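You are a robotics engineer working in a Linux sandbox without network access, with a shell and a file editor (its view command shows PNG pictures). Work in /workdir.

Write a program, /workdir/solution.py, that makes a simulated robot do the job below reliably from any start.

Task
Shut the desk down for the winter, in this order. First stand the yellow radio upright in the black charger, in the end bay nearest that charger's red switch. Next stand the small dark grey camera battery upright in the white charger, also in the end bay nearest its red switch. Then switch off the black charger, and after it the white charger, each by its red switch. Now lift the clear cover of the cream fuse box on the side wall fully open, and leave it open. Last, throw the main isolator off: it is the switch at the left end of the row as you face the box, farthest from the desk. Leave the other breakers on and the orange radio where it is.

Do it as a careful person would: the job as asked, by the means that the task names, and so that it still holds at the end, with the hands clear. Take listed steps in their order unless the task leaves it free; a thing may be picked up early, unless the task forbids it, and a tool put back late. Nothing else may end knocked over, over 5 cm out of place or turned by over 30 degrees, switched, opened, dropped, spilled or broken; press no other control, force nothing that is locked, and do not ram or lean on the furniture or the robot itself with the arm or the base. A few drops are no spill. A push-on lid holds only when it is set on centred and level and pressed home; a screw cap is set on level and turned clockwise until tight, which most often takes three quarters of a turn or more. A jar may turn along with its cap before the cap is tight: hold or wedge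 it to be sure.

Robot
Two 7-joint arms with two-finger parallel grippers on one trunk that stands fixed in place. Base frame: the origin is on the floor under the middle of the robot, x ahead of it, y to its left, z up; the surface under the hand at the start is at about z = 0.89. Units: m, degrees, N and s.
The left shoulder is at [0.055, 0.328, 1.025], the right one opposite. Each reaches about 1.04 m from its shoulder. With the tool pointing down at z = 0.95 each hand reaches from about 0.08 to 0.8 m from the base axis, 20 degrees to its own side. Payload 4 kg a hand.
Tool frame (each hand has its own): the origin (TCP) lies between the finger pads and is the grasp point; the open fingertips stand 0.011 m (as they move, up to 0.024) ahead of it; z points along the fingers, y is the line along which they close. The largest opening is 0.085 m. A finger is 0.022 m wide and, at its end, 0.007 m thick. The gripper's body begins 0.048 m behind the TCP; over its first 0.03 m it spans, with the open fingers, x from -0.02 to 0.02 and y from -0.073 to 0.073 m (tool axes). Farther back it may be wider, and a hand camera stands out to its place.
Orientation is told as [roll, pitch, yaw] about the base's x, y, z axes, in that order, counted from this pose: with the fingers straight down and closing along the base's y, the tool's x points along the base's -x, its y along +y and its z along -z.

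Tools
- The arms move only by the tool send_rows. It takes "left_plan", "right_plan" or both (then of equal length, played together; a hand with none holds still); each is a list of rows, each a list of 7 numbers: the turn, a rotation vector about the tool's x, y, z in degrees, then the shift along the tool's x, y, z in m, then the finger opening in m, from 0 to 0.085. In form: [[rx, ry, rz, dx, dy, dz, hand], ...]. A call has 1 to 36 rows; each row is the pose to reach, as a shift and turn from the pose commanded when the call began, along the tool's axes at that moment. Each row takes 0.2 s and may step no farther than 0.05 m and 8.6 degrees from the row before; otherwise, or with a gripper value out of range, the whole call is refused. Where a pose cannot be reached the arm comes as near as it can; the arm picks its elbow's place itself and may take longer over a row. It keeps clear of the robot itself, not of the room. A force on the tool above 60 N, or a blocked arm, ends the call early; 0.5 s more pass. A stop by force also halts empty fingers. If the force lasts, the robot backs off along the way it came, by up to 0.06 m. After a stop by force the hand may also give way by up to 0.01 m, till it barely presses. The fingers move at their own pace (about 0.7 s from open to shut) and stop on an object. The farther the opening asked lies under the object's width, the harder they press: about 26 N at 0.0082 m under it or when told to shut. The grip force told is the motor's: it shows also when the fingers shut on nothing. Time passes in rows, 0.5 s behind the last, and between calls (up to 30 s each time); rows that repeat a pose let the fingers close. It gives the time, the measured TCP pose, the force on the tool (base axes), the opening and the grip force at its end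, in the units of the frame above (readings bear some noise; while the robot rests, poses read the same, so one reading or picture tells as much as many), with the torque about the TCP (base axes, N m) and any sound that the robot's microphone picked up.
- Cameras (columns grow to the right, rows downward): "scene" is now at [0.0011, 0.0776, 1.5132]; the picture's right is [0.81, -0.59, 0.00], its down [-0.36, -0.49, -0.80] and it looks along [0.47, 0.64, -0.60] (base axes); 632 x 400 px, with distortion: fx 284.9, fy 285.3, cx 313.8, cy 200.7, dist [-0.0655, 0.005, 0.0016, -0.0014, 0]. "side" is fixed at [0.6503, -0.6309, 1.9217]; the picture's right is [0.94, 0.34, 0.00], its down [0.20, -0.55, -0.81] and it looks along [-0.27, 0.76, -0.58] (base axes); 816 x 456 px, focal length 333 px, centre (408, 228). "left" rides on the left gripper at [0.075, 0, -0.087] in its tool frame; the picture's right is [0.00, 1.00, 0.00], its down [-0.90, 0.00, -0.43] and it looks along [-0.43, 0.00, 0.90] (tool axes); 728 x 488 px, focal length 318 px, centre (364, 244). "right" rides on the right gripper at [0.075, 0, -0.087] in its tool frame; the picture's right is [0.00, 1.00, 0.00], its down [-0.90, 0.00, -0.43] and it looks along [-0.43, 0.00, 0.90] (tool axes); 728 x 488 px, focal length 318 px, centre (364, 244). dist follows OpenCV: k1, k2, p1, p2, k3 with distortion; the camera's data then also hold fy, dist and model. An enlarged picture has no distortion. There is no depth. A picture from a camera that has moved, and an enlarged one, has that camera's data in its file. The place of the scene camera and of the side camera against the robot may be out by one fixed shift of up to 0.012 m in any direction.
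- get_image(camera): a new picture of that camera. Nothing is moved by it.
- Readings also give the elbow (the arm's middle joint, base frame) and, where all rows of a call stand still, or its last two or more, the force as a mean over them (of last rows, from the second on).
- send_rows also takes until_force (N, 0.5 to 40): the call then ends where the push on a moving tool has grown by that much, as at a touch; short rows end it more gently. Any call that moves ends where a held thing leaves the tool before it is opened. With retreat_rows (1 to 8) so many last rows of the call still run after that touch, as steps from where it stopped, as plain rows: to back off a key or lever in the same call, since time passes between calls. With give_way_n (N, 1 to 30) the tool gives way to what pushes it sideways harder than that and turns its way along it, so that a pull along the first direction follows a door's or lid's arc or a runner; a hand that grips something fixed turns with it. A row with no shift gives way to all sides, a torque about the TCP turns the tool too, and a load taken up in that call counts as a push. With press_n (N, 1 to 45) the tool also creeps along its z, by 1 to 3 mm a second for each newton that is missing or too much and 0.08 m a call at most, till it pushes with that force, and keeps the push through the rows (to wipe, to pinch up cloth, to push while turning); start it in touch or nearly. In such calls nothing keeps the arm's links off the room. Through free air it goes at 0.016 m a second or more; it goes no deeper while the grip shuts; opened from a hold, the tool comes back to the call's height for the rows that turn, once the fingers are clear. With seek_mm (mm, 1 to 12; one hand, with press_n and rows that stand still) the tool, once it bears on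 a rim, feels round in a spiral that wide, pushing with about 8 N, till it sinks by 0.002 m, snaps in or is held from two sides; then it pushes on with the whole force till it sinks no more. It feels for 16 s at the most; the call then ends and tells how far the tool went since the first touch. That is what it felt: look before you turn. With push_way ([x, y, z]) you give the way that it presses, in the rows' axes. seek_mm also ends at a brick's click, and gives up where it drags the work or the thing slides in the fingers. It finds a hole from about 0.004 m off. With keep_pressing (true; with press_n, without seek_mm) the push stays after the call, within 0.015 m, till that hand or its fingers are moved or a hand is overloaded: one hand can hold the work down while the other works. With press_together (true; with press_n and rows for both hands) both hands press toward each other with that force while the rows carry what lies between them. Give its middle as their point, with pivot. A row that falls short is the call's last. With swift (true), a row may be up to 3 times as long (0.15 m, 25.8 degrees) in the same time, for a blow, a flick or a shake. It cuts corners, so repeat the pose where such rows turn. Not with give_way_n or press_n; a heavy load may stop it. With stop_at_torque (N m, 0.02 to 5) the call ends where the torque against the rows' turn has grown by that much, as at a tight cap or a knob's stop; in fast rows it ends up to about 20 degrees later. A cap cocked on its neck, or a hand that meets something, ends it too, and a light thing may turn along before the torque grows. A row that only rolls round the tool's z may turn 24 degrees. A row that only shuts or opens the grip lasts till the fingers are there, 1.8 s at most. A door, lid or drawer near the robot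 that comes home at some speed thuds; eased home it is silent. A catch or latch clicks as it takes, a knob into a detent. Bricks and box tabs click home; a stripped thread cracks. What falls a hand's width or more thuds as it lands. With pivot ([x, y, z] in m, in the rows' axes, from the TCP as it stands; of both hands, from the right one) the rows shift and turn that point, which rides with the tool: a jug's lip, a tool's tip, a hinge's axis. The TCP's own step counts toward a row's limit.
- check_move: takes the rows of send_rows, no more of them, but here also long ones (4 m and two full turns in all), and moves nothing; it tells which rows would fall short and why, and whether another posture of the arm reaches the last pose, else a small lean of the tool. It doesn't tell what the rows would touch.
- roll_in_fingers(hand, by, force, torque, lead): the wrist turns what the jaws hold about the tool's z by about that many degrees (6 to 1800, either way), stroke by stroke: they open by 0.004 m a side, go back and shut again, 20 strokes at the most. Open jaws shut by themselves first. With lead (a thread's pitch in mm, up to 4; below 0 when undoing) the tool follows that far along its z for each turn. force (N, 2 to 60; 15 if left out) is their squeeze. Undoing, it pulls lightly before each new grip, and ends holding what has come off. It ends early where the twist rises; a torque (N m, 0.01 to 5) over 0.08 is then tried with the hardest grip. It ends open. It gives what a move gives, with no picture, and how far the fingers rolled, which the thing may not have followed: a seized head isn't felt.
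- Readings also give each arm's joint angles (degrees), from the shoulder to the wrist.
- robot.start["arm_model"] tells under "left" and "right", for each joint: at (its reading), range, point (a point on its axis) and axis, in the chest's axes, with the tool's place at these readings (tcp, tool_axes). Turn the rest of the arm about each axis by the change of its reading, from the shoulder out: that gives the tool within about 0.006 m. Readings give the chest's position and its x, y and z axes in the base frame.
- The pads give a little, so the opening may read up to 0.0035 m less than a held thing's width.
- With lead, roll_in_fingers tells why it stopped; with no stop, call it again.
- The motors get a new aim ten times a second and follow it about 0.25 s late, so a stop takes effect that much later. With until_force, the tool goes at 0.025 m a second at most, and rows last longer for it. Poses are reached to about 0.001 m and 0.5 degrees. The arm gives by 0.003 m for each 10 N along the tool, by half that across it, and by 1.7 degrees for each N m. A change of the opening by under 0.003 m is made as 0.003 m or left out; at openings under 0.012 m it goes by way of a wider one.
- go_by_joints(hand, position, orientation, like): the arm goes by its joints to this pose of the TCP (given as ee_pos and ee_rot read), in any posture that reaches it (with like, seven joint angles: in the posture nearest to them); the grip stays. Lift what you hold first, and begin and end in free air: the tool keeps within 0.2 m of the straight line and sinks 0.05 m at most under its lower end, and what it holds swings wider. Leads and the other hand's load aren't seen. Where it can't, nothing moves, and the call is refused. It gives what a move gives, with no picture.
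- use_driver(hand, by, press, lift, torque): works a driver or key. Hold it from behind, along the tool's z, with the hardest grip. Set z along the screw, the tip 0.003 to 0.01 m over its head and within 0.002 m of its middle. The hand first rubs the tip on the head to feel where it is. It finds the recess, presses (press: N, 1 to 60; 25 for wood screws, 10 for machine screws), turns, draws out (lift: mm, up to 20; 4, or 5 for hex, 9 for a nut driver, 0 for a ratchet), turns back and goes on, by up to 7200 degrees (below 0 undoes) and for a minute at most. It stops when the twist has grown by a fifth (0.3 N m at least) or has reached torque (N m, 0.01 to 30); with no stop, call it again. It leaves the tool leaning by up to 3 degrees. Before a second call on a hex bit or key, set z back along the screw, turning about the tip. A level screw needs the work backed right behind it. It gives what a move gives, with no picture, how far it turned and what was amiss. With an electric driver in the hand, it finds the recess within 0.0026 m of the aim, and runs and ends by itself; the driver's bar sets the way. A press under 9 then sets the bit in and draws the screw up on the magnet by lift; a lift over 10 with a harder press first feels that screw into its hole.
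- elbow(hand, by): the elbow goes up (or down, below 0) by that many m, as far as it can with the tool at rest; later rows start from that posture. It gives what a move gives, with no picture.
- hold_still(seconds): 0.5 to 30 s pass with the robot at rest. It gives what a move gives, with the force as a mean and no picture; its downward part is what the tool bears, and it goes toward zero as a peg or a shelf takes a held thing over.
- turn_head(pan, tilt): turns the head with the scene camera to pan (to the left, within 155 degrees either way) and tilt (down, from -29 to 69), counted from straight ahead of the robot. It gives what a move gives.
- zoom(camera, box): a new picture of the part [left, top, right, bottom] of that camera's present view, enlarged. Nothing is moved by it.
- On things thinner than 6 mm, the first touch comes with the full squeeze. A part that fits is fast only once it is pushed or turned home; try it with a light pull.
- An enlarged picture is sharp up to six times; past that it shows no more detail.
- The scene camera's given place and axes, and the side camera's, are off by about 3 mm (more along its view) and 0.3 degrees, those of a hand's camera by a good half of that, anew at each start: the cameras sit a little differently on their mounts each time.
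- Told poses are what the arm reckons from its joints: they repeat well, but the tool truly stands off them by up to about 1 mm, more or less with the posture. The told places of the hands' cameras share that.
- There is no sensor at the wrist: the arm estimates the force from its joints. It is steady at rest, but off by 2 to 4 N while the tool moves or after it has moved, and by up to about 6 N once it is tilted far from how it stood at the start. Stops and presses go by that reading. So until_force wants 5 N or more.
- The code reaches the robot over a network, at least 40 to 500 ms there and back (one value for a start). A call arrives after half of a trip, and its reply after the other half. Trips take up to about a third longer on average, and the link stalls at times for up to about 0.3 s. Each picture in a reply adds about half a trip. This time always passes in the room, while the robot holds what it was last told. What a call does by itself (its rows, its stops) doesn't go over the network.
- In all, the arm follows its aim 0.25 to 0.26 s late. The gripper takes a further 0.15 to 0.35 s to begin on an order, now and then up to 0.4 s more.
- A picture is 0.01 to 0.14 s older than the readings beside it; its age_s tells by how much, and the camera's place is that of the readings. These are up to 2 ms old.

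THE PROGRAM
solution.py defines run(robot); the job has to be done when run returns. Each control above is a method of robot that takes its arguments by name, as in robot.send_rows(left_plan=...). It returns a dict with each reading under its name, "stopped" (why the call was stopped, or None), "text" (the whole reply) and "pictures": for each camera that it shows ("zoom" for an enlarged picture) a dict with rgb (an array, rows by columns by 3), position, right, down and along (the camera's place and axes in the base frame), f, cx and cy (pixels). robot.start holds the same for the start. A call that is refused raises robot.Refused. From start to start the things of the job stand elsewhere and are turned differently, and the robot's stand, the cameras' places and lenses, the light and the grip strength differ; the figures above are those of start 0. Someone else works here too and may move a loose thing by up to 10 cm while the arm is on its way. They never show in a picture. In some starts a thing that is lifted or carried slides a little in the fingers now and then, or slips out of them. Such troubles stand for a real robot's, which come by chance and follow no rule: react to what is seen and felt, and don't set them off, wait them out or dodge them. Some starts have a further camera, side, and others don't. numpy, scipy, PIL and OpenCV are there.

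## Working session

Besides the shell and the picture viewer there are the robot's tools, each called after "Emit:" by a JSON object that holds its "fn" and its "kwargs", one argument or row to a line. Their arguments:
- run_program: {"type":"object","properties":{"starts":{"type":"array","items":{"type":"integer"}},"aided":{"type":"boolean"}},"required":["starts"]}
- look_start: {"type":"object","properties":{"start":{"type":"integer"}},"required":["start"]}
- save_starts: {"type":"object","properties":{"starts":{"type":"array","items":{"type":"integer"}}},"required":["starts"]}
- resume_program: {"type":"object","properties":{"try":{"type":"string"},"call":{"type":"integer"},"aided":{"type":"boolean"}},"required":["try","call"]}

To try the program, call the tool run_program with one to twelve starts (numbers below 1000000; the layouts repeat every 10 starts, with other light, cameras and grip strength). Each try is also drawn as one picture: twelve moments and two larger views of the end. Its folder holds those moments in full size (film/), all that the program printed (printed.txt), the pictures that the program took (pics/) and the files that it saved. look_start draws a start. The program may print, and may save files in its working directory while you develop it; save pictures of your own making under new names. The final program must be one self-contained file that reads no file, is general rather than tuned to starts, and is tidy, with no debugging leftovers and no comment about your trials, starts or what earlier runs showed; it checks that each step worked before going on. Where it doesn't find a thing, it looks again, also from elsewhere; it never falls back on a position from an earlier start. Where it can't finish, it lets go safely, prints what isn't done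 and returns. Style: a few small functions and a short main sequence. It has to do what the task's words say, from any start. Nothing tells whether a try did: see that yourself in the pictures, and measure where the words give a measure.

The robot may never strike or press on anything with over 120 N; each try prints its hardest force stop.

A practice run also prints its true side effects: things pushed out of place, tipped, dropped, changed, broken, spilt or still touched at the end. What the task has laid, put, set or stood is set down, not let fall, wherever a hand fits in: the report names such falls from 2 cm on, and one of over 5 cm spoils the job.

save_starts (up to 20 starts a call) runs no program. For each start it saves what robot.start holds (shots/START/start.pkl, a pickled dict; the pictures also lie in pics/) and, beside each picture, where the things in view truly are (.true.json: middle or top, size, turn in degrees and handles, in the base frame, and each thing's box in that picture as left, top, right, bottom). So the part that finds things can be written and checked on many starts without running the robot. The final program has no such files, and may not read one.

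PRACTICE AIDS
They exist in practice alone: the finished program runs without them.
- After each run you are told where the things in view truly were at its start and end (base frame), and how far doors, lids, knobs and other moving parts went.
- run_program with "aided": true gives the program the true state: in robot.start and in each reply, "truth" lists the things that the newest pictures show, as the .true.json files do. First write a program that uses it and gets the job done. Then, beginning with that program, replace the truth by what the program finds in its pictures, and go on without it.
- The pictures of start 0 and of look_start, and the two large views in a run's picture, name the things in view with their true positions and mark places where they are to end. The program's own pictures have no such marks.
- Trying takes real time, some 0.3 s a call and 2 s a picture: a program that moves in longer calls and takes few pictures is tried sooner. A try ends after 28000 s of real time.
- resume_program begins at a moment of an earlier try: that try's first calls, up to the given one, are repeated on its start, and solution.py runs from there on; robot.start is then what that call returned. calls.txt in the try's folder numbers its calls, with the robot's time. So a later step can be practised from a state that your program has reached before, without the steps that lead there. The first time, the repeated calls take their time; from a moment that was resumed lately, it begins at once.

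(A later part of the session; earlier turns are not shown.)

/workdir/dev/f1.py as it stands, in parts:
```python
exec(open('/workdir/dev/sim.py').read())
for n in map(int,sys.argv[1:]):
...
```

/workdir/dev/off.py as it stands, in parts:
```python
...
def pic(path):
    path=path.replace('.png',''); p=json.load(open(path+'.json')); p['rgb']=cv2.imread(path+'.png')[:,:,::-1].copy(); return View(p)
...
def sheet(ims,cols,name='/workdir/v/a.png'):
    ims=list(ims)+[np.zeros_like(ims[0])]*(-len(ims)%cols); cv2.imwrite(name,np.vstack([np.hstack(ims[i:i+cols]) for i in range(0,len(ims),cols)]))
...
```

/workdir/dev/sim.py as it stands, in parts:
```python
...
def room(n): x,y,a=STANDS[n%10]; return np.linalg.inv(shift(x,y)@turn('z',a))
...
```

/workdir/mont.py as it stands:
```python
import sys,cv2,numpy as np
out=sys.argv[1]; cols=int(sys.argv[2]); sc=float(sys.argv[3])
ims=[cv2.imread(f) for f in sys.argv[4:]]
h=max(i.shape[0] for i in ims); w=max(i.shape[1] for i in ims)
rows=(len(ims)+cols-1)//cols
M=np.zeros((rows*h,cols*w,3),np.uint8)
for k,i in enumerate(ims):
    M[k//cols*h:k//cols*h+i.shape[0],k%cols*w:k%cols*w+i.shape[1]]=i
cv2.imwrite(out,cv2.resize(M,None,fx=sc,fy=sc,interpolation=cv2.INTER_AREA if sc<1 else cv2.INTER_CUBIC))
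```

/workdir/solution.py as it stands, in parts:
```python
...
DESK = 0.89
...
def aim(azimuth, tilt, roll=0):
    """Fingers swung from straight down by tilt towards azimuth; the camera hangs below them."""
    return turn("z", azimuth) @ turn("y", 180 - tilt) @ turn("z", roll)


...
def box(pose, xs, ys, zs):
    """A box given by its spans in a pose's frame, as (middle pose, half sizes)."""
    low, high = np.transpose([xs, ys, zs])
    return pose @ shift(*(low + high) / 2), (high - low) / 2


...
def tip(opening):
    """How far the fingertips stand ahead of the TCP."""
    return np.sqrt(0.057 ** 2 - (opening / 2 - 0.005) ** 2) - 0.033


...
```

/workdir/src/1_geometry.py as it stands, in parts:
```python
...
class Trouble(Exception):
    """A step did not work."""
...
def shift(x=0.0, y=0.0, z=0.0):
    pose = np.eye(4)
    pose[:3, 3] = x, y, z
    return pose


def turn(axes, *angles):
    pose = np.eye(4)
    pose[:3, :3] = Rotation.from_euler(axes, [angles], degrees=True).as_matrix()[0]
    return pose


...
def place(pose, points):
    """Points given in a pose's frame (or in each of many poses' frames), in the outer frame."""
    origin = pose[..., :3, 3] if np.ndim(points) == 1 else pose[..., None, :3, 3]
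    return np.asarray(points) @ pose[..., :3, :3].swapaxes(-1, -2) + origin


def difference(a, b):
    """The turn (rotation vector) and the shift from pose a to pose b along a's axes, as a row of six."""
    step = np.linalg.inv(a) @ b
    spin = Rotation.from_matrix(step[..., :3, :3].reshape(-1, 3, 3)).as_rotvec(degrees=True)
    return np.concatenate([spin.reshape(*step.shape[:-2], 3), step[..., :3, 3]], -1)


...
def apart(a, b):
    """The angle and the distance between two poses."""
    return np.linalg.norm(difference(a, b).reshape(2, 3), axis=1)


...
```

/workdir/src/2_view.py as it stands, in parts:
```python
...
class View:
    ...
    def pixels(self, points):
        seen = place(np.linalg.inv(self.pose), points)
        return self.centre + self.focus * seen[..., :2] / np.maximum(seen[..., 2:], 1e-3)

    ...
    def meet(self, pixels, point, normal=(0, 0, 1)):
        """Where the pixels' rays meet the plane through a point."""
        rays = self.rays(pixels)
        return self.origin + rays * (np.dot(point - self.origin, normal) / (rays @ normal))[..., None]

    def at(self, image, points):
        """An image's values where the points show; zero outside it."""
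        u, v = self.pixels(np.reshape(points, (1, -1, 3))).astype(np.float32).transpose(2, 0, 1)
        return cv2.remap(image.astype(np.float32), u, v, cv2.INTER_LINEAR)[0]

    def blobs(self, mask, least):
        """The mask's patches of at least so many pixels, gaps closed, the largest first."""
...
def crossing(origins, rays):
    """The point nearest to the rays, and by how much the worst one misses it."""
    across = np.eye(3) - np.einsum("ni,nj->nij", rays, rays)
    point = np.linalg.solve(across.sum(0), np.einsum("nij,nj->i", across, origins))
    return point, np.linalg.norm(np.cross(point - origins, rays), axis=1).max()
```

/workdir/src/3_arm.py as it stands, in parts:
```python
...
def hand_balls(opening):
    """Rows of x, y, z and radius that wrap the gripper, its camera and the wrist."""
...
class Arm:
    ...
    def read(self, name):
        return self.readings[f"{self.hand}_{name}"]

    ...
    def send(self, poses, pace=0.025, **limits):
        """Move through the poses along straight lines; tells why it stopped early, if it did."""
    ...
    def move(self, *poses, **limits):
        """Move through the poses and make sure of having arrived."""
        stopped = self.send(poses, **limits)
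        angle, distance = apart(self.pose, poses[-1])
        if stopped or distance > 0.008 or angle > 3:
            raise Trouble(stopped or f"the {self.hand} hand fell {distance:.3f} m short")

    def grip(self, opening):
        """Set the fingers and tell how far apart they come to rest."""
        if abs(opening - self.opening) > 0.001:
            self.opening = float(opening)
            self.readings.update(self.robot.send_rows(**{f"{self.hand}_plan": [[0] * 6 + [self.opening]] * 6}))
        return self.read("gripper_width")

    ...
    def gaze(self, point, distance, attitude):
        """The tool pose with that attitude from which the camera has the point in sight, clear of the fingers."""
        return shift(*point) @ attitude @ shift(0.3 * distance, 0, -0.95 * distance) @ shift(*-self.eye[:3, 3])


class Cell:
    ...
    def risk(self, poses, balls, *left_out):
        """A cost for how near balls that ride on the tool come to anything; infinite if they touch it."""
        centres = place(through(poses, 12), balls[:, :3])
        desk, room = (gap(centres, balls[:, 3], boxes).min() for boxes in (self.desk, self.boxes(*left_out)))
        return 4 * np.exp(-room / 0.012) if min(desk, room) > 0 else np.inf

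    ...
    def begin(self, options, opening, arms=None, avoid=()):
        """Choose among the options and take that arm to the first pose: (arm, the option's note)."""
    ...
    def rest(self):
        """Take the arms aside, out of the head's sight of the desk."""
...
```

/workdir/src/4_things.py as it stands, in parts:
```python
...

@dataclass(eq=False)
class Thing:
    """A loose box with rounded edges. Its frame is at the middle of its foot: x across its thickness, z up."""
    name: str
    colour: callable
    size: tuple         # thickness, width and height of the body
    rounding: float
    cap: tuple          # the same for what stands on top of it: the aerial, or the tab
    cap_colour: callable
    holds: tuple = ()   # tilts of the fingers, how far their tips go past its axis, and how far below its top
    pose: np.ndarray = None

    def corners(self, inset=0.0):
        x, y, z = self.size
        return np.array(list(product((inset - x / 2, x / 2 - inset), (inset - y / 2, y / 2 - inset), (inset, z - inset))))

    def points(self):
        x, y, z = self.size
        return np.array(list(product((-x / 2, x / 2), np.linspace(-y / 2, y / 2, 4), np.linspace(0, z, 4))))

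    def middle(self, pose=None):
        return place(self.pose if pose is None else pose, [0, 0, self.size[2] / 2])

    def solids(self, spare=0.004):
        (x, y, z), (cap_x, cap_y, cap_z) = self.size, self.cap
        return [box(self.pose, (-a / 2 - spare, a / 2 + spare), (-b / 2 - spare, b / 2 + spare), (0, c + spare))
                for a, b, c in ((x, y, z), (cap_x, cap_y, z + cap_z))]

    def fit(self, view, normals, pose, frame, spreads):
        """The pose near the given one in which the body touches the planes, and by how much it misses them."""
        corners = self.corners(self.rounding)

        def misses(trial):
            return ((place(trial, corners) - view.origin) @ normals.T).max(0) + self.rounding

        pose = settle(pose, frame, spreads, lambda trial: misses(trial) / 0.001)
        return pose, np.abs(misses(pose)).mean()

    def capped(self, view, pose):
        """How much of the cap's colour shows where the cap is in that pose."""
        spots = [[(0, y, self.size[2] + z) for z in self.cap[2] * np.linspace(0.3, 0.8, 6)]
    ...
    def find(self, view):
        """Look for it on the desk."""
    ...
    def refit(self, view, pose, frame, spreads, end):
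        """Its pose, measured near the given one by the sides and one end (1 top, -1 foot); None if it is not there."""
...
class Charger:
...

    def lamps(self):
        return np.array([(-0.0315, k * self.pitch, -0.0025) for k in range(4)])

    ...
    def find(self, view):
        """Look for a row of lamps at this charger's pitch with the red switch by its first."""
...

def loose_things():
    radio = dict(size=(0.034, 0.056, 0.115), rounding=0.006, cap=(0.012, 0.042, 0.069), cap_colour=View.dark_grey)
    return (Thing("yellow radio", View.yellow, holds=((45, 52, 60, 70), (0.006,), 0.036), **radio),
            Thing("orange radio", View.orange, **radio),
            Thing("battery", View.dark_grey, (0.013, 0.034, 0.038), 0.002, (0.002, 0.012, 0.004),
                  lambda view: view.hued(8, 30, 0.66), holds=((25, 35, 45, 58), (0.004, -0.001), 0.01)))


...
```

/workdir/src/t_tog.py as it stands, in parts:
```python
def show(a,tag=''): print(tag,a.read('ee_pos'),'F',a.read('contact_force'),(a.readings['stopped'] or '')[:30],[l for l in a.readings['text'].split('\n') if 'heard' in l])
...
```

```bash
cd /workdir; cat > src/5_steps.py <<'EOF'
# ---------------------------------------------------------------- looking round

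def desk_views(cell, hint):
    """Pictures of the desk: by the head, nearest to the hint first, and then by a hand from above."""
    cell.rest()
    way = np.subtract(hint, cell.lens.origin)
    tiles = product(range(-62, 63, 25), (36, 54))
    for pan, tilt in sorted(tiles, key=lambda tile: -way @ turn("yz", *tile[::-1])[:3, 0]):
        yield cell.view(pan, tilt)
    spots = [(x, y, DESK) for x in (0.42, 0.68) for y in (-0.4, -0.15, 0.1, 0.35)]
    for spot in sorted(spots, key=lambda spot: np.linalg.norm(np.subtract(spot, hint))):
        gazes = [cell.arms[0].gaze(spot, 0.4, aim(azimuth, 0)) for azimuth in range(0, 360, 45)]
        with suppress(OutOfReach):
            yield cell.begin([Option(0, [pose], None) for pose in gazes], 0.085)[0].view()


def survey(cell, needed, others=()):
    """Find the needed things afresh, and the others if they show."""
    missing = [*needed, *others]
    hint = (0.5, 0, DESK) if needed[0].pose is None else needed[0].pose[:3, 3]
    for view in desk_views(cell, hint):
        missing = [thing for thing in missing if not thing.find(view)]
        if not missing:
            return
    if missing[0] in needed:
        raise Trouble(f"the {missing[0].name} is nowhere to be seen")


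def keep_out(black, white):
    """The walls, the cabinet and the cluttered end of the desk, placed by the chargers between them."""
    return [box(black.pose, (0.1, 2), ALL, ALL), box(black.pose, (-0.04, 2), (-0.17, 2), (0.325, 2)),
            box(white.pose, (-0.45, 2), (-2, -0.14), (-1, 0.2))]


def take_stock(cell, black, white, fuse_box):
    survey(cell, [black, white])
    cell.room = keep_out(black, white)
    fuse_box.expect(black.pose)


# ---------------------------------------------------------------- standing things in their bays

def holds(thing):
    """Ways to take a thing by its narrow sides: (cost, the side that the hand comes from, the tool in its frame)."""
    tilts, reaches, bite = thing.holds
    for side, tilt, reach in product((0, 180), tilts, reaches):
        tips = turn("z", side) @ shift(reach, 0, thing.size[2] - bite) @ aim(0, tilt)
        yield (tilt - tilts[0]) / 15 + (reaches[0] - reach) * 200, side, tips @ shift(z=-tip(thing.size[1]))


Transfer = namedtuple("Transfer", "bay side hold height sidestep")
Route = namedtuple("Route", "look take lift carry pause hover seat leave")


def route(thing, plan):
    """The tool's poses on the way from the thing to the bay."""
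    pause = plan.bay @ shift(-0.075, -plan.sidestep, 0.04)
    carry = shift(z=max(0, DESK + plan.height - pause[2, 3])) @ pause
    spots = [carry, pause] + [plan.bay @ shift(x, 0, z) for x, z in ((0, 0.033), (0, 0), (-0.025, 0.07))]
    take = thing.pose @ plan.hold
    return Route(take @ shift(z=-0.1), take, shift(z=plan.height) @ take,
                 *(spot @ turn("z", -plan.side) @ plan.hold for spot in spots))


def transfers(cell, thing, bays):
    """The options for taking a thing to one of the bays."""
    width = thing.size[1]
    for bay, (cost, side, hold), height, sidestep in product(bays, holds(thing), (0.015, 0.06, 0.21), (0, 0.04)):
        plan = Transfer(bay, side, hold, height, sidestep)
        way = route(thing, plan)
        load = np.insert(place(np.linalg.inv(hold), thing.points()), 3, 0.004, 1)
        cost += 10 * height + 5 * sidestep + cell.risk(way[:2], hand_balls(width + 0.029), thing)
        cost += cell.risk(way[2:5], np.r_[hand_balls(width), load], thing)
        cost += cell.risk(way[4:], hand_balls(width + 0.016), thing)
        yield Option(cost, way, plan)


def pick_up(cell, thing, bays):
    """Take the thing in a hold that suits one of the bays, watching it on the way in: (arm, plan)."""
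    width = thing.size[1]
    arm, plan = cell.begin(transfers(cell, thing, bays), width + 0.029)
    for back in (0.05, 0):
        expected = thing.pose
        if not thing.find(arm.view(thing.middle(), 0.2)):
            arm.move(shift(z=0.06) @ arm.pose)
            raise Trouble(f"the {thing.name} is not where it was")
        thing.pose = min(thing.pose, thing.pose @ turn("z", 180), key=lambda pose: apart(expected, pose)[0])
        check(thing.name, thing.pose)  #D
        if (apart(expected, thing.pose) > (20, 0.03)).any():
            arm.move(shift(z=0.06) @ arm.pose)
            raise Trouble(f"the {thing.name} has moved")
        take = thing.pose @ plan.hold
        arm.move(take @ shift(z=-back - 0.03), take @ shift(z=-back), pace=0.015)
    arm.grip(width - 0.012)
    return arm, plan


def check_grip(arm, thing):
    if abs(arm.read("gripper_width") - thing.size[1]) > 0.005:
        raise Trouble(f"the {thing.name} is not in the fingers")


def seen_hold(arm, thing, hold):
    """The tool's pose in the held thing's frame, as the hand's camera shows it."""
    check_grip(arm, thing)
    pose = arm.pose @ np.linalg.inv(hold)
    view = arm.view(thing.middle(pose), thing.size[2] + 0.05)
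    pose = thing.refit(view, pose, arm.pose, [0, 4, 0, 0.004, 0.003, 0.004], -1)
    if pose is None:
        raise Trouble(f"the {thing.name} has slipped in the fingers")
    check(thing.name, pose)  #D
    return np.linalg.inv(pose) @ arm.pose


def lower(arm, foot, hold, depth):
    """Lower the held thing to stand at the foot pose; tells how far above it something bore it."""
    arm.send([shift(z=-depth) @ foot @ hold], pace=0.003, until_force=7)
    return (arm.pose @ np.linalg.inv(hold))[2, 3] - foot[2, 3]


def insert(arm, thing, charger, plan):
    """From the pause before the bay: measure, go over it and lower the thing to its floor."""
    hold = plan.hold
    for nudge in (0, 0.002, -0.002, 0.004):
        hold = seen_hold(arm, thing, hold)
        charger.refit(arm.view())
        check(charger.name, charger.pose)  #D
        pause, foot = arm.pose, charger.pose @ shift(nudge) @ turn("z", -plan.side)
        arm.move(shift(z=charger.rim + 0.01) @ foot @ hold, pace=0.015)
        check(thing.name, foot)  #D
        height = lower(arm, foot, hold, 0.008)
        print(f"   seated {height * 1000:.1f} F {arm.read('contact_force')}")  #D
        check_grip(arm, thing)
        if height < charger.rim / 2:
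            return
        arm.move(shift(z=0.02) @ arm.pose, pause)
    raise Trouble(f"the {thing.name} does not go into its bay")


def let_go(arm, thing):
    """Open the fingers and draw them up and back."""
    arm.grip(thing.size[1] + 0.016)
    arm.move(shift(z=0.07) @ arm.pose @ shift(z=-0.02), pace=0.015)


def put_back(arm, thing, way, hold):
    """Return the thing to where it was taken, if it is still held, and let go."""
    if abs(arm.read("gripper_width") - thing.size[1]) < 0.005:
        if apart(arm.pose, way.take)[1] > 0.02:
            arm.send([shift(z=max(0, way.carry[2, 3] - arm.pose[2, 3])) @ arm.pose, way.lift], until_force=20)
        lower(arm, thing.pose, hold, 0.02)
    let_go(arm, thing)


def dock(cell, thing, charger):
    survey(cell, [thing], [other for other in cell.things if isinstance(other, Thing) and other is not thing])
    arm, plan = pick_up(cell, thing, [charger.pose])
    way = route(thing, plan)
    try:
        check_grip(arm, thing)
        arm.move(way.lift, way.carry, way.pause)
        insert(arm, thing, charger, plan)
    except Trouble:
        put_back(arm, thing, way, plan.hold)
        raise
    let_go(arm, thing)
    check(thing.name, charger.pose)  #D
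    if not charger.holds(arm.view(), thing):
        raise Trouble(f"the {thing.name} does not stand in its bay")
    cell.things.remove(thing)
    charger.load = thing


# ---------------------------------------------------------------- the chargers' switches

def stroke(charger, attitude):
    """The way of the shut fingers: look, come in behind the switch, draw it forward and lift off."""
    tips = place(attitude, list(product((-0.011, 0.011), (-0.007, 0.007), (tip(0),))))
    edge = tips[tips[:, 2] < tips[:, 2].min() + 0.001]
    edge = edge[edge[:, 0] < edge[:, 0].min() + 0.001].mean(0)
    frame = charger.pose @ shift(*charger.pivot) @ shift(*-edge)
    spots = ((0.012, 0.045), (0.017, 0.01), (0.004, 0.013), (-0.007, 0.014), (-0.007, 0.05))
    poses = [frame @ shift(x, 0, z) @ attitude for x, z in spots]
    return [shift(z=0.02) @ poses[0] @ shift(z=-0.06), *poses]


def strokes(cell, charger):
    for azimuth, tilt in product((0, -20, 20), (25, 32, 40, 50)):
        poses = stroke(charger, aim(azimuth, tilt))
        cost = abs(azimuth) / 10 + (tilt - 25) / 20 + cell.risk(poses, hand_balls(0), charger)
        yield Option(cost, poses, aim(azimuth, tilt))


def is_off(arm, charger):
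    view = arm.view()
    charger.refit(view)
    lean = charger.lean(view, charger.pose)
    check(charger.name, charger.pose); print(f"   lean {lean}")  #D
    if lean is None:
        raise Trouble(f"the switch of the {charger.name} is not in sight")
    return lean < 0


def switch_off(cell, charger):
    arm, attitude = cell.begin(strokes(cell, charger), 0)
    for _ in range(4):
        if is_off(arm, charger):
            return
        look, over, behind, *pull, _ = stroke(charger, attitude)
        arm.move(over)
        if not arm.send([behind], pace=0.005, until_force=10):
            arm.send(pull, pace=0.003, until_force=20)
        arm.move(shift(z=0.035) @ arm.pose, look)
    raise Trouble(f"the {charger.name} stays on")


# ---------------------------------------------------------------- the fuse box

def wall_views(cell, fuse_box):
    """Pictures of the side wall by a hand, starting opposite the nearer shoulder."""
    shoulder = max((place(np.linalg.inv(fuse_box.pose), arm.points[1]) for arm in cell.arms), key=lambda point: point[0])
    for y, z in sorted(product(np.arange(-0.3, 0.61, 0.15), (-0.12, 0)), key=lambda spot: abs(spot[0] - shoulder[1] * 0.8 - 0.1)):
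        gazes = [cell.arms[0].gaze(place(fuse_box.pose, [0, y, z]), 0.36, fuse_box.pose[:3, :3]) for _ in ()]
        yield None
EOF
grep -n "hinge\|breaker" runs/009*/printed.txt | head -5; python3 - <<'EOF'
import json,glob
for f in glob.glob('/workdir/shots/0/pics/*.true.json'):
    for t in json.load(open(f))['things']:
        if 'fuse' in t['name'] or 'switch' in t['name']: print(t)
EOF
python3 mont.py v/a.png 3 0.7 runs/009*/pics/0{20,56,58,61,72,74}_left.png
```

```text
30:    [('fuse box main breaker', 13.7, [-0.016, 0.857, 1.422])]
32:    [('fuse box main breaker', 2.7, [-0.016, 0.857, 1.422])]
34:    [('fuse box main breaker', -28.0, [-0.016, 0.857, 1.422])]
36:    [('fuse box main breaker', -28.0, [-0.016, 0.857, 1.422])]
38:    [('fuse box main breaker', -28.0, [-0.016, 0.857, 1.422])]
{'name': 'radio charger switch', 'centre': [0.639, 0.42, 0.922], 'handles': [[0.643, 0.42, 0.93]], 'moves': 'turns', 'axis': [0.0, 1.0, 0.0], 'pivot': [0.634, 0.42, 0.912], 'now': 50.0, 'shut_open': [0.0, 50.0]}
{'name': 'camera battery charger switch', 'centre': [0.639, 0.066, 0.922], 'handles': [[0.643, 0.066, 0.93]], 'moves': 'turns', 'axis': [0.0, 1.0, 0.0], 'pivot': [0.634, 0.066, 0.912], 'now': 50.0, 'shut_open': [0.0, 50.0]}
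{'name': 'fuse box cover', 'centre': [0.1, 0.825, 1.407], 'handles': [[0.1, 0.811, 1.345]], 'moves': 'turns', 'axis': [-1.0, 0.0, 0.0], 'pivot': [0.1, 0.863, 1.473], 'now': -0.0, 'shut_open': [0.0, 100.0], 'box': [371, 103, 432, 139]}
{'name': 'fuse box main breaker', 'centre': [-0.016, 0.841, 1.431], 'handles': [[-0.016, 0.833, 1.435]], 'moves': 'turns', 'axis': [-1.0, 0.0, 0.0], 'pivot': [-0.016, 0.857, 1.422], 'now': 28.0, 'shut_open': [-28.0, 28.0]}
{'name': 'lantern switch', 'centre': [0.543, -0.185, 0.911], 'handles': [[0.535, -0.185, 0.908]], 'moves': 'turns', 'axis': [0.0, 1.0, 0.0], 'pivot': [0.553, -0.185, 0.916], 'now': -0.0, 'shut_open': [0.0, 50.0], 'box': [418, 413, 426, 418]}
{'name': 'radio charger switch', 'centre': [0.639, 0.42, 0.922], 'handles': [[0.643, 0.42, 0.93]], 'moves': 'turns', 'axis': [0.0, 1.0, 0.0], 'pivot': [0.634, 0.42, 0.912], 'now': 50.0, 'shut_open': [0.0, 50.0]}
{'name': 'camera battery charger switch', 'centre': [0.639, 0.066, 0.922], 'handles': [[0.643, 0.066, 0.93]], 'moves': 'turns', 'axis': [0.0, 1.0, 0.0], 'pivot': [0.634, 0.066, 0.912], 'now': 50.0, 'shut_open': [0.0, 50.0], 'box': [524, 301, 535, 312]}
{'name': 'fuse box cover', 'centre': [0.1, 0.825, 1.407], 'handles': [[0.1, 0.811, 1.345]], 'moves': 'turns', 'axis': [-1.0, 0.0, 0.0], 'pivot': [0.1, 0.863, 1.473], 'now': -0.0, 'shut_open': [0.0, 100.0], 'box': [52, 17, 216, 103]}
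{'name': 'fuse box main breaker', 'centre': [-0.016, 0.841, 1.431], 'handles': [[-0.016, 0.833, 1.435]], 'moves': 'turns', 'axis': [-1.0, 0.0, 0.0], 'pivot': [-0.016, 0.857, 1.422], 'now': 28.0, 'shut_open': [-28.0, 28.0], 'box': [73, 48, 91, 58]}
{'name': 'lantern switch', 'centre': [0.543, -0.185, 0.911], 'handles': [[0.535, -0.185, 0.908]], 'moves': 'turns', 'axis': [0.0, 1.0, 0.0], 'pivot': [0.553, -0.185, 0.916], 'now': -0.0, 'shut_open': [0.0, 50.0]}
{'name': 'radio charger switch', 'centre': [0.639, 0.42, 0.922], 'handles': [[0.643, 0.42, 0.93]], 'moves': 'turns', 'axis': [0.0, 1.0, 0.0], 'pivot': [0.634, 0.42, 0.912], 'now': 50.0, 'shut_open': [0.0, 50.0]}
{'name': 'camera battery charger switch', 'centre': [0.639, 0.066, 0.922], 'handles': [[0.643, 0.066, 0.93]], 'moves': 'turns', 'axis': [0.0, 1.0, 0.0], 'pivot': [0.634, 0.066, 0.912], 'now': 50.0, 'shut_open': [0.0, 50.0], 'box': [659, 369, 681, 390]}
{'name': 'fuse box cover', 'centre': [0.1, 0.825, 1.407], 'handles': [[0.1, 0.811, 1.345]], 'moves': 'turns', 'axis': [-1.0, 0.0, 0.0], 'pivot': [0.1, 0.863, 1.473], 'now': -0.0, 'shut_open': [0.0, 100.0]}
{'name': 'fuse box main breaker', 'centre': [-0.016, 0.841, 1.431], 'handles': [[-0.016, 0.833, 1.435]], 'moves': 'turns', 'axis': [-1.0, 0.0, 0.0], 'pivot': [-0.016, 0.857, 1.422], 'now': 28.0, 'shut_open': [-28.0, 28.0]}
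{'name': 'lantern switch', 'centre': [0.543, -0.185, 0.911], 'handles': [[0.535, -0.185, 0.908]], 'moves': 'turns', 'axis': [0.0, 1.0, 0.0], 'pivot': [0.553, -0.185, 0.916], 'now': -0.0, 'shut_open': [0.0, 50.0]}
{'name': 'radio charger switch', 'centre': [0.639, 0.42, 0.922], 'handles': [[0.643, 0.42, 0.93]], 'moves': 'turns', 'axis': [0.0, 1.0, 0.0], 'pivot': [0.634, 0.42, 0.912], 'now': 50.0, 'shut_open': [0.0, 50.0], 'box': [423, 372, 435, 394]}
{'name': 'camera battery charger switch', 'centre': [0.639, 0.066, 0.922], 'handles': [[0.643, 0.066, 0.93]], 'moves': 'turns', 'axis': [0.0, 1.0, 0.0], 'pivot': [0.634, 0.066, 0.912], 'now': 50.0, 'shut_open': [0.0, 50.0]}
{'name': 'fuse box cover', 'centre': [0.1, 0.825, 1.407], 'handles': [[0.1, 0.811, 1.345]], 'moves': 'turns', 'axis': [-1.0, 0.0, 0.0], 'pivot': [0.1, 0.863, 1.473], 'now': -0.0, 'shut_open': [0.0, 100.0]}
{'name': 'fuse box main breaker', 'centre': [-0.016, 0.841, 1.431], 'handles': [[-0.016, 0.833, 1.435]], 'moves': 'turns', 'axis': [-1.0, 0.0, 0.0], 'pivot': [-0.016, 0.857, 1.422], 'now': 28.0, 'shut_open': [-28.0, 28.0]}
{'name': 'lantern switch', 'centre': [0.543, -0.185, 0.911], 'handles': [[0.535, -0.185, 0.908]], 'moves': 'turns', 'axis': [0.0, 1.0, 0.0], 'pivot': [0.553, -0.185, 0.916], 'now': -0.0, 'shut_open': [0.0, 50.0]}
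```

View /workdir/v/a.png

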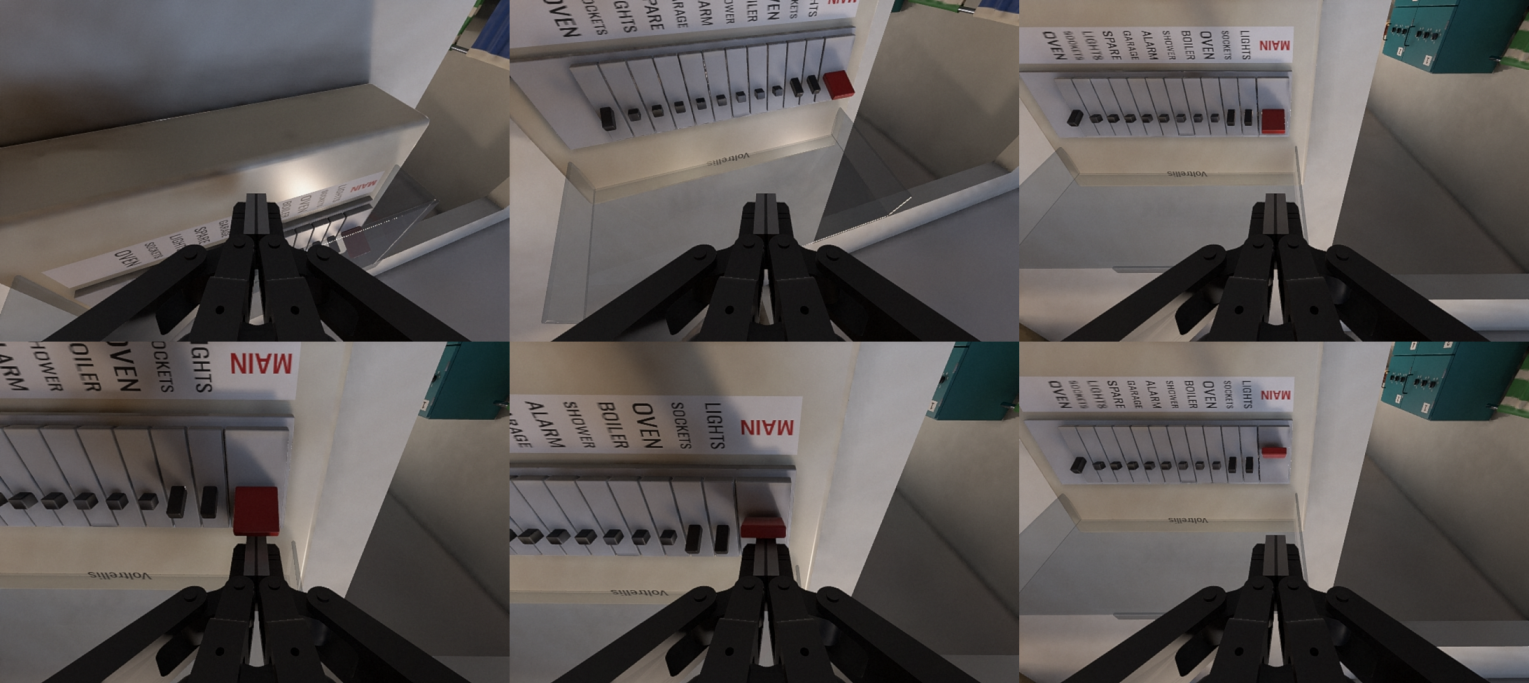

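```bash
cd /workdir; python3 - <<'EOF'
p='/workdir/src/4_things.py'; s=open(p).read()
s=s.replace('''def loose_things():''','''@dataclass(eq=False)
class FuseBox:
    """Its frame is at the middle of the cover's hinge: x into the wall, y to the left, z up."""
    name: str = "fuse box"
    pose: np.ndarray = None
    is_open: bool = False
    LEVER = np.array([-0.022, 0.116, -0.042])

    def solids(self):
        """The room that the cover may take."""
        return [box(self.pose, (-0.15, 0), (-0.15, 0.15), (-0.015 if self.is_open else -0.145, 0.08))]

    def lever(self, view, pose):
        """Where the red lever shows, from its place when on; None if it is not in sight."""
        middle = place(pose, self.LEVER)
        for blob in view.blobs(view.reddish(), 25):
            spots = (view.meet(blob.pixels, middle, pose[:3, 0]) - middle) @ pose[:3, :3]
            if np.linalg.norm(spots.mean(0)) < 0.03 and 0.018 < np.ptp(spots[:, 1]) < 0.045 and np.ptp(spots[:, 2]) < 0.04:
                return spots.mean(0)

    def shows(self, view, pose):
        """Whether the lever is there, with the even, pale strip of the case above the darker cover."""
        strip, panel = (view.at(view.value, place(pose, [(0, y, z) for y in np.linspace(0.05, 0.12, 8) for z in zs]))
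                        for zs in ((0.015, 0.03), (-0.07, -0.08)))
        low, middle, high = np.percentile(strip, (25, 50, 75))
        return low > 0.8 * high and middle > 1.12 * np.median(panel) > 0 and self.lever(view, pose) is not None

    def find(self, views, wall):
        """Look for a red patch that two pictures agree on; the wall's frame tells how the box is turned."""
        earlier = []
        for view in views:
            rays = [view.rays(blob.middle) for blob in view.blobs(view.reddish(), 25)[:25] if blob.whole]
            for (other, other_ray), ray in product(earlier, rays):
                if ray @ other_ray < np.cos(np.radians(17)):
                    point, miss = crossing(np.array([view.origin, other.origin]), np.array([ray, other_ray]))
                    pose = shift(*point - wall[:3, 3]) @ wall @ shift(*-self.LEVER)
                    if miss < 0.004 and self.shows(view, pose) and self.shows(other, pose):
                        self.pose = pose
                        return True
            earlier += [(view, ray) for ray in rays]
        return False


def loose_things():''')
open(p,'w').write(s)
p='/workdir/src/2_view.py'; s=open(p).read()
s=s.replace('''    def lamps(self):''','''    def reddish(self):
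        """Redder than what is around it, as a red thing is even behind tinted plastic."""
        red, green, blue = cv2.split(cv2.GaussianBlur(self.rgb, (0, 0), 1) + 0.02)
        redness = (red - green - (green - blue).clip(0)) / (red + green)
        return redness - cv2.blur(redness, (121, 121)) > 0.08

    def lamps(self):''')
open(p,'w').write(s)
EOF
cat > dev/t8.py <<'EOF'
exec(open('/workdir/dev/sim.py').read())
ims=[]
for n in (30,31,32,34,35,38):
    F=room(n)@shift(.1,.863,1.473)@turn('z',90); fb=FuseBox(); vs=[pic(f) for f in sorted(glob.glob(f'/workdir/runs/011_start{n}/pics/*.png')) if '000_' not in f][4:]
    for v in vs:
        print(n,fb.lever(v,F) is not None and (fb.lever(v,F)*1000).round(1),fb.shows(v,F),len(v.blobs(v.reddish(),25)),end=' | ')
        im=(v.rgb[:,:,::-1]*255).astype(np.uint8).copy(); cv2.drawContours(im,cv2.findContours(v.reddish().astype(np.uint8),cv2.RETR_LIST,cv2.CHAIN_APPROX_NONE)[0],-1,(0,255,0),1)
        c=v.pixels(place(F,fb.LEVER)); ims.append(cv2.resize(cv2.getRectSubPix(im,(150,150),tuple(map(float,c))),(200,200)))
    print()
    for a,b in((0,1),(0,2),(1,2)):
        if fb.find([vs[a],vs[b]],F): print('    ',a,b,(difference(F,fb.pose)[3:]*1000).round(1))
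sheet(ims,8)
EOF
python3 dev/t8.py
```

```text
30 False False 19 | 30 [ 0.  -0.   2.3] True 21 | 30 [-0.  10.5  4.5] True 14 | 30 [ 0.  -0.9  1.5] True 14 | 
     1 2 [-12.2   3.2   4. ]
31 [ 0.  -3.9  3.7] True 26 | 31 [-0.  -0.2  2.1] True 12 | 31 [0.  0.9 7.8] False 20 | 31 [ 0.  -4.4  4.8] True 2 | 
     0 2 [-5.7  0.1  5.1]
     1 2 [-4.7  0.9  4.5]
32 [ 0.  -2.8  4.9] True 21 | 32 [-0.  -2.6  4. ] True 11 | 32 [ 0.  -0.6  2.3] False 8 | 32 [-0.   1.8 -0.1] True 4 | 
34 False False 19 | 34 [ 0.  -1.9  0.6] False 7 | 34 [-0.   6.2  2.7] True 12 | 34 [-0.   6.8 -2. ] True 4 | 
     1 2 [-6.5  1.7  1.1]
35 [ 0.  -1.7  1.1] True 19 | 35 [-0.  -1.3  0.6] True 8 | 35 [-0.   0.5 -0.1] False 6 | 35 [ 0.  -4.4 -2.2] True 7 | 
38 [-0.   1.8  3.1] True 23 | 38 [ 0.  -0.3  4.2] False 7 | 38 [-0.   2.8 -1. ] False 8 | 38 [-0.   7.1  0.9] True 17 | 
     0 1 [-4.1  1.6  3.2]
```

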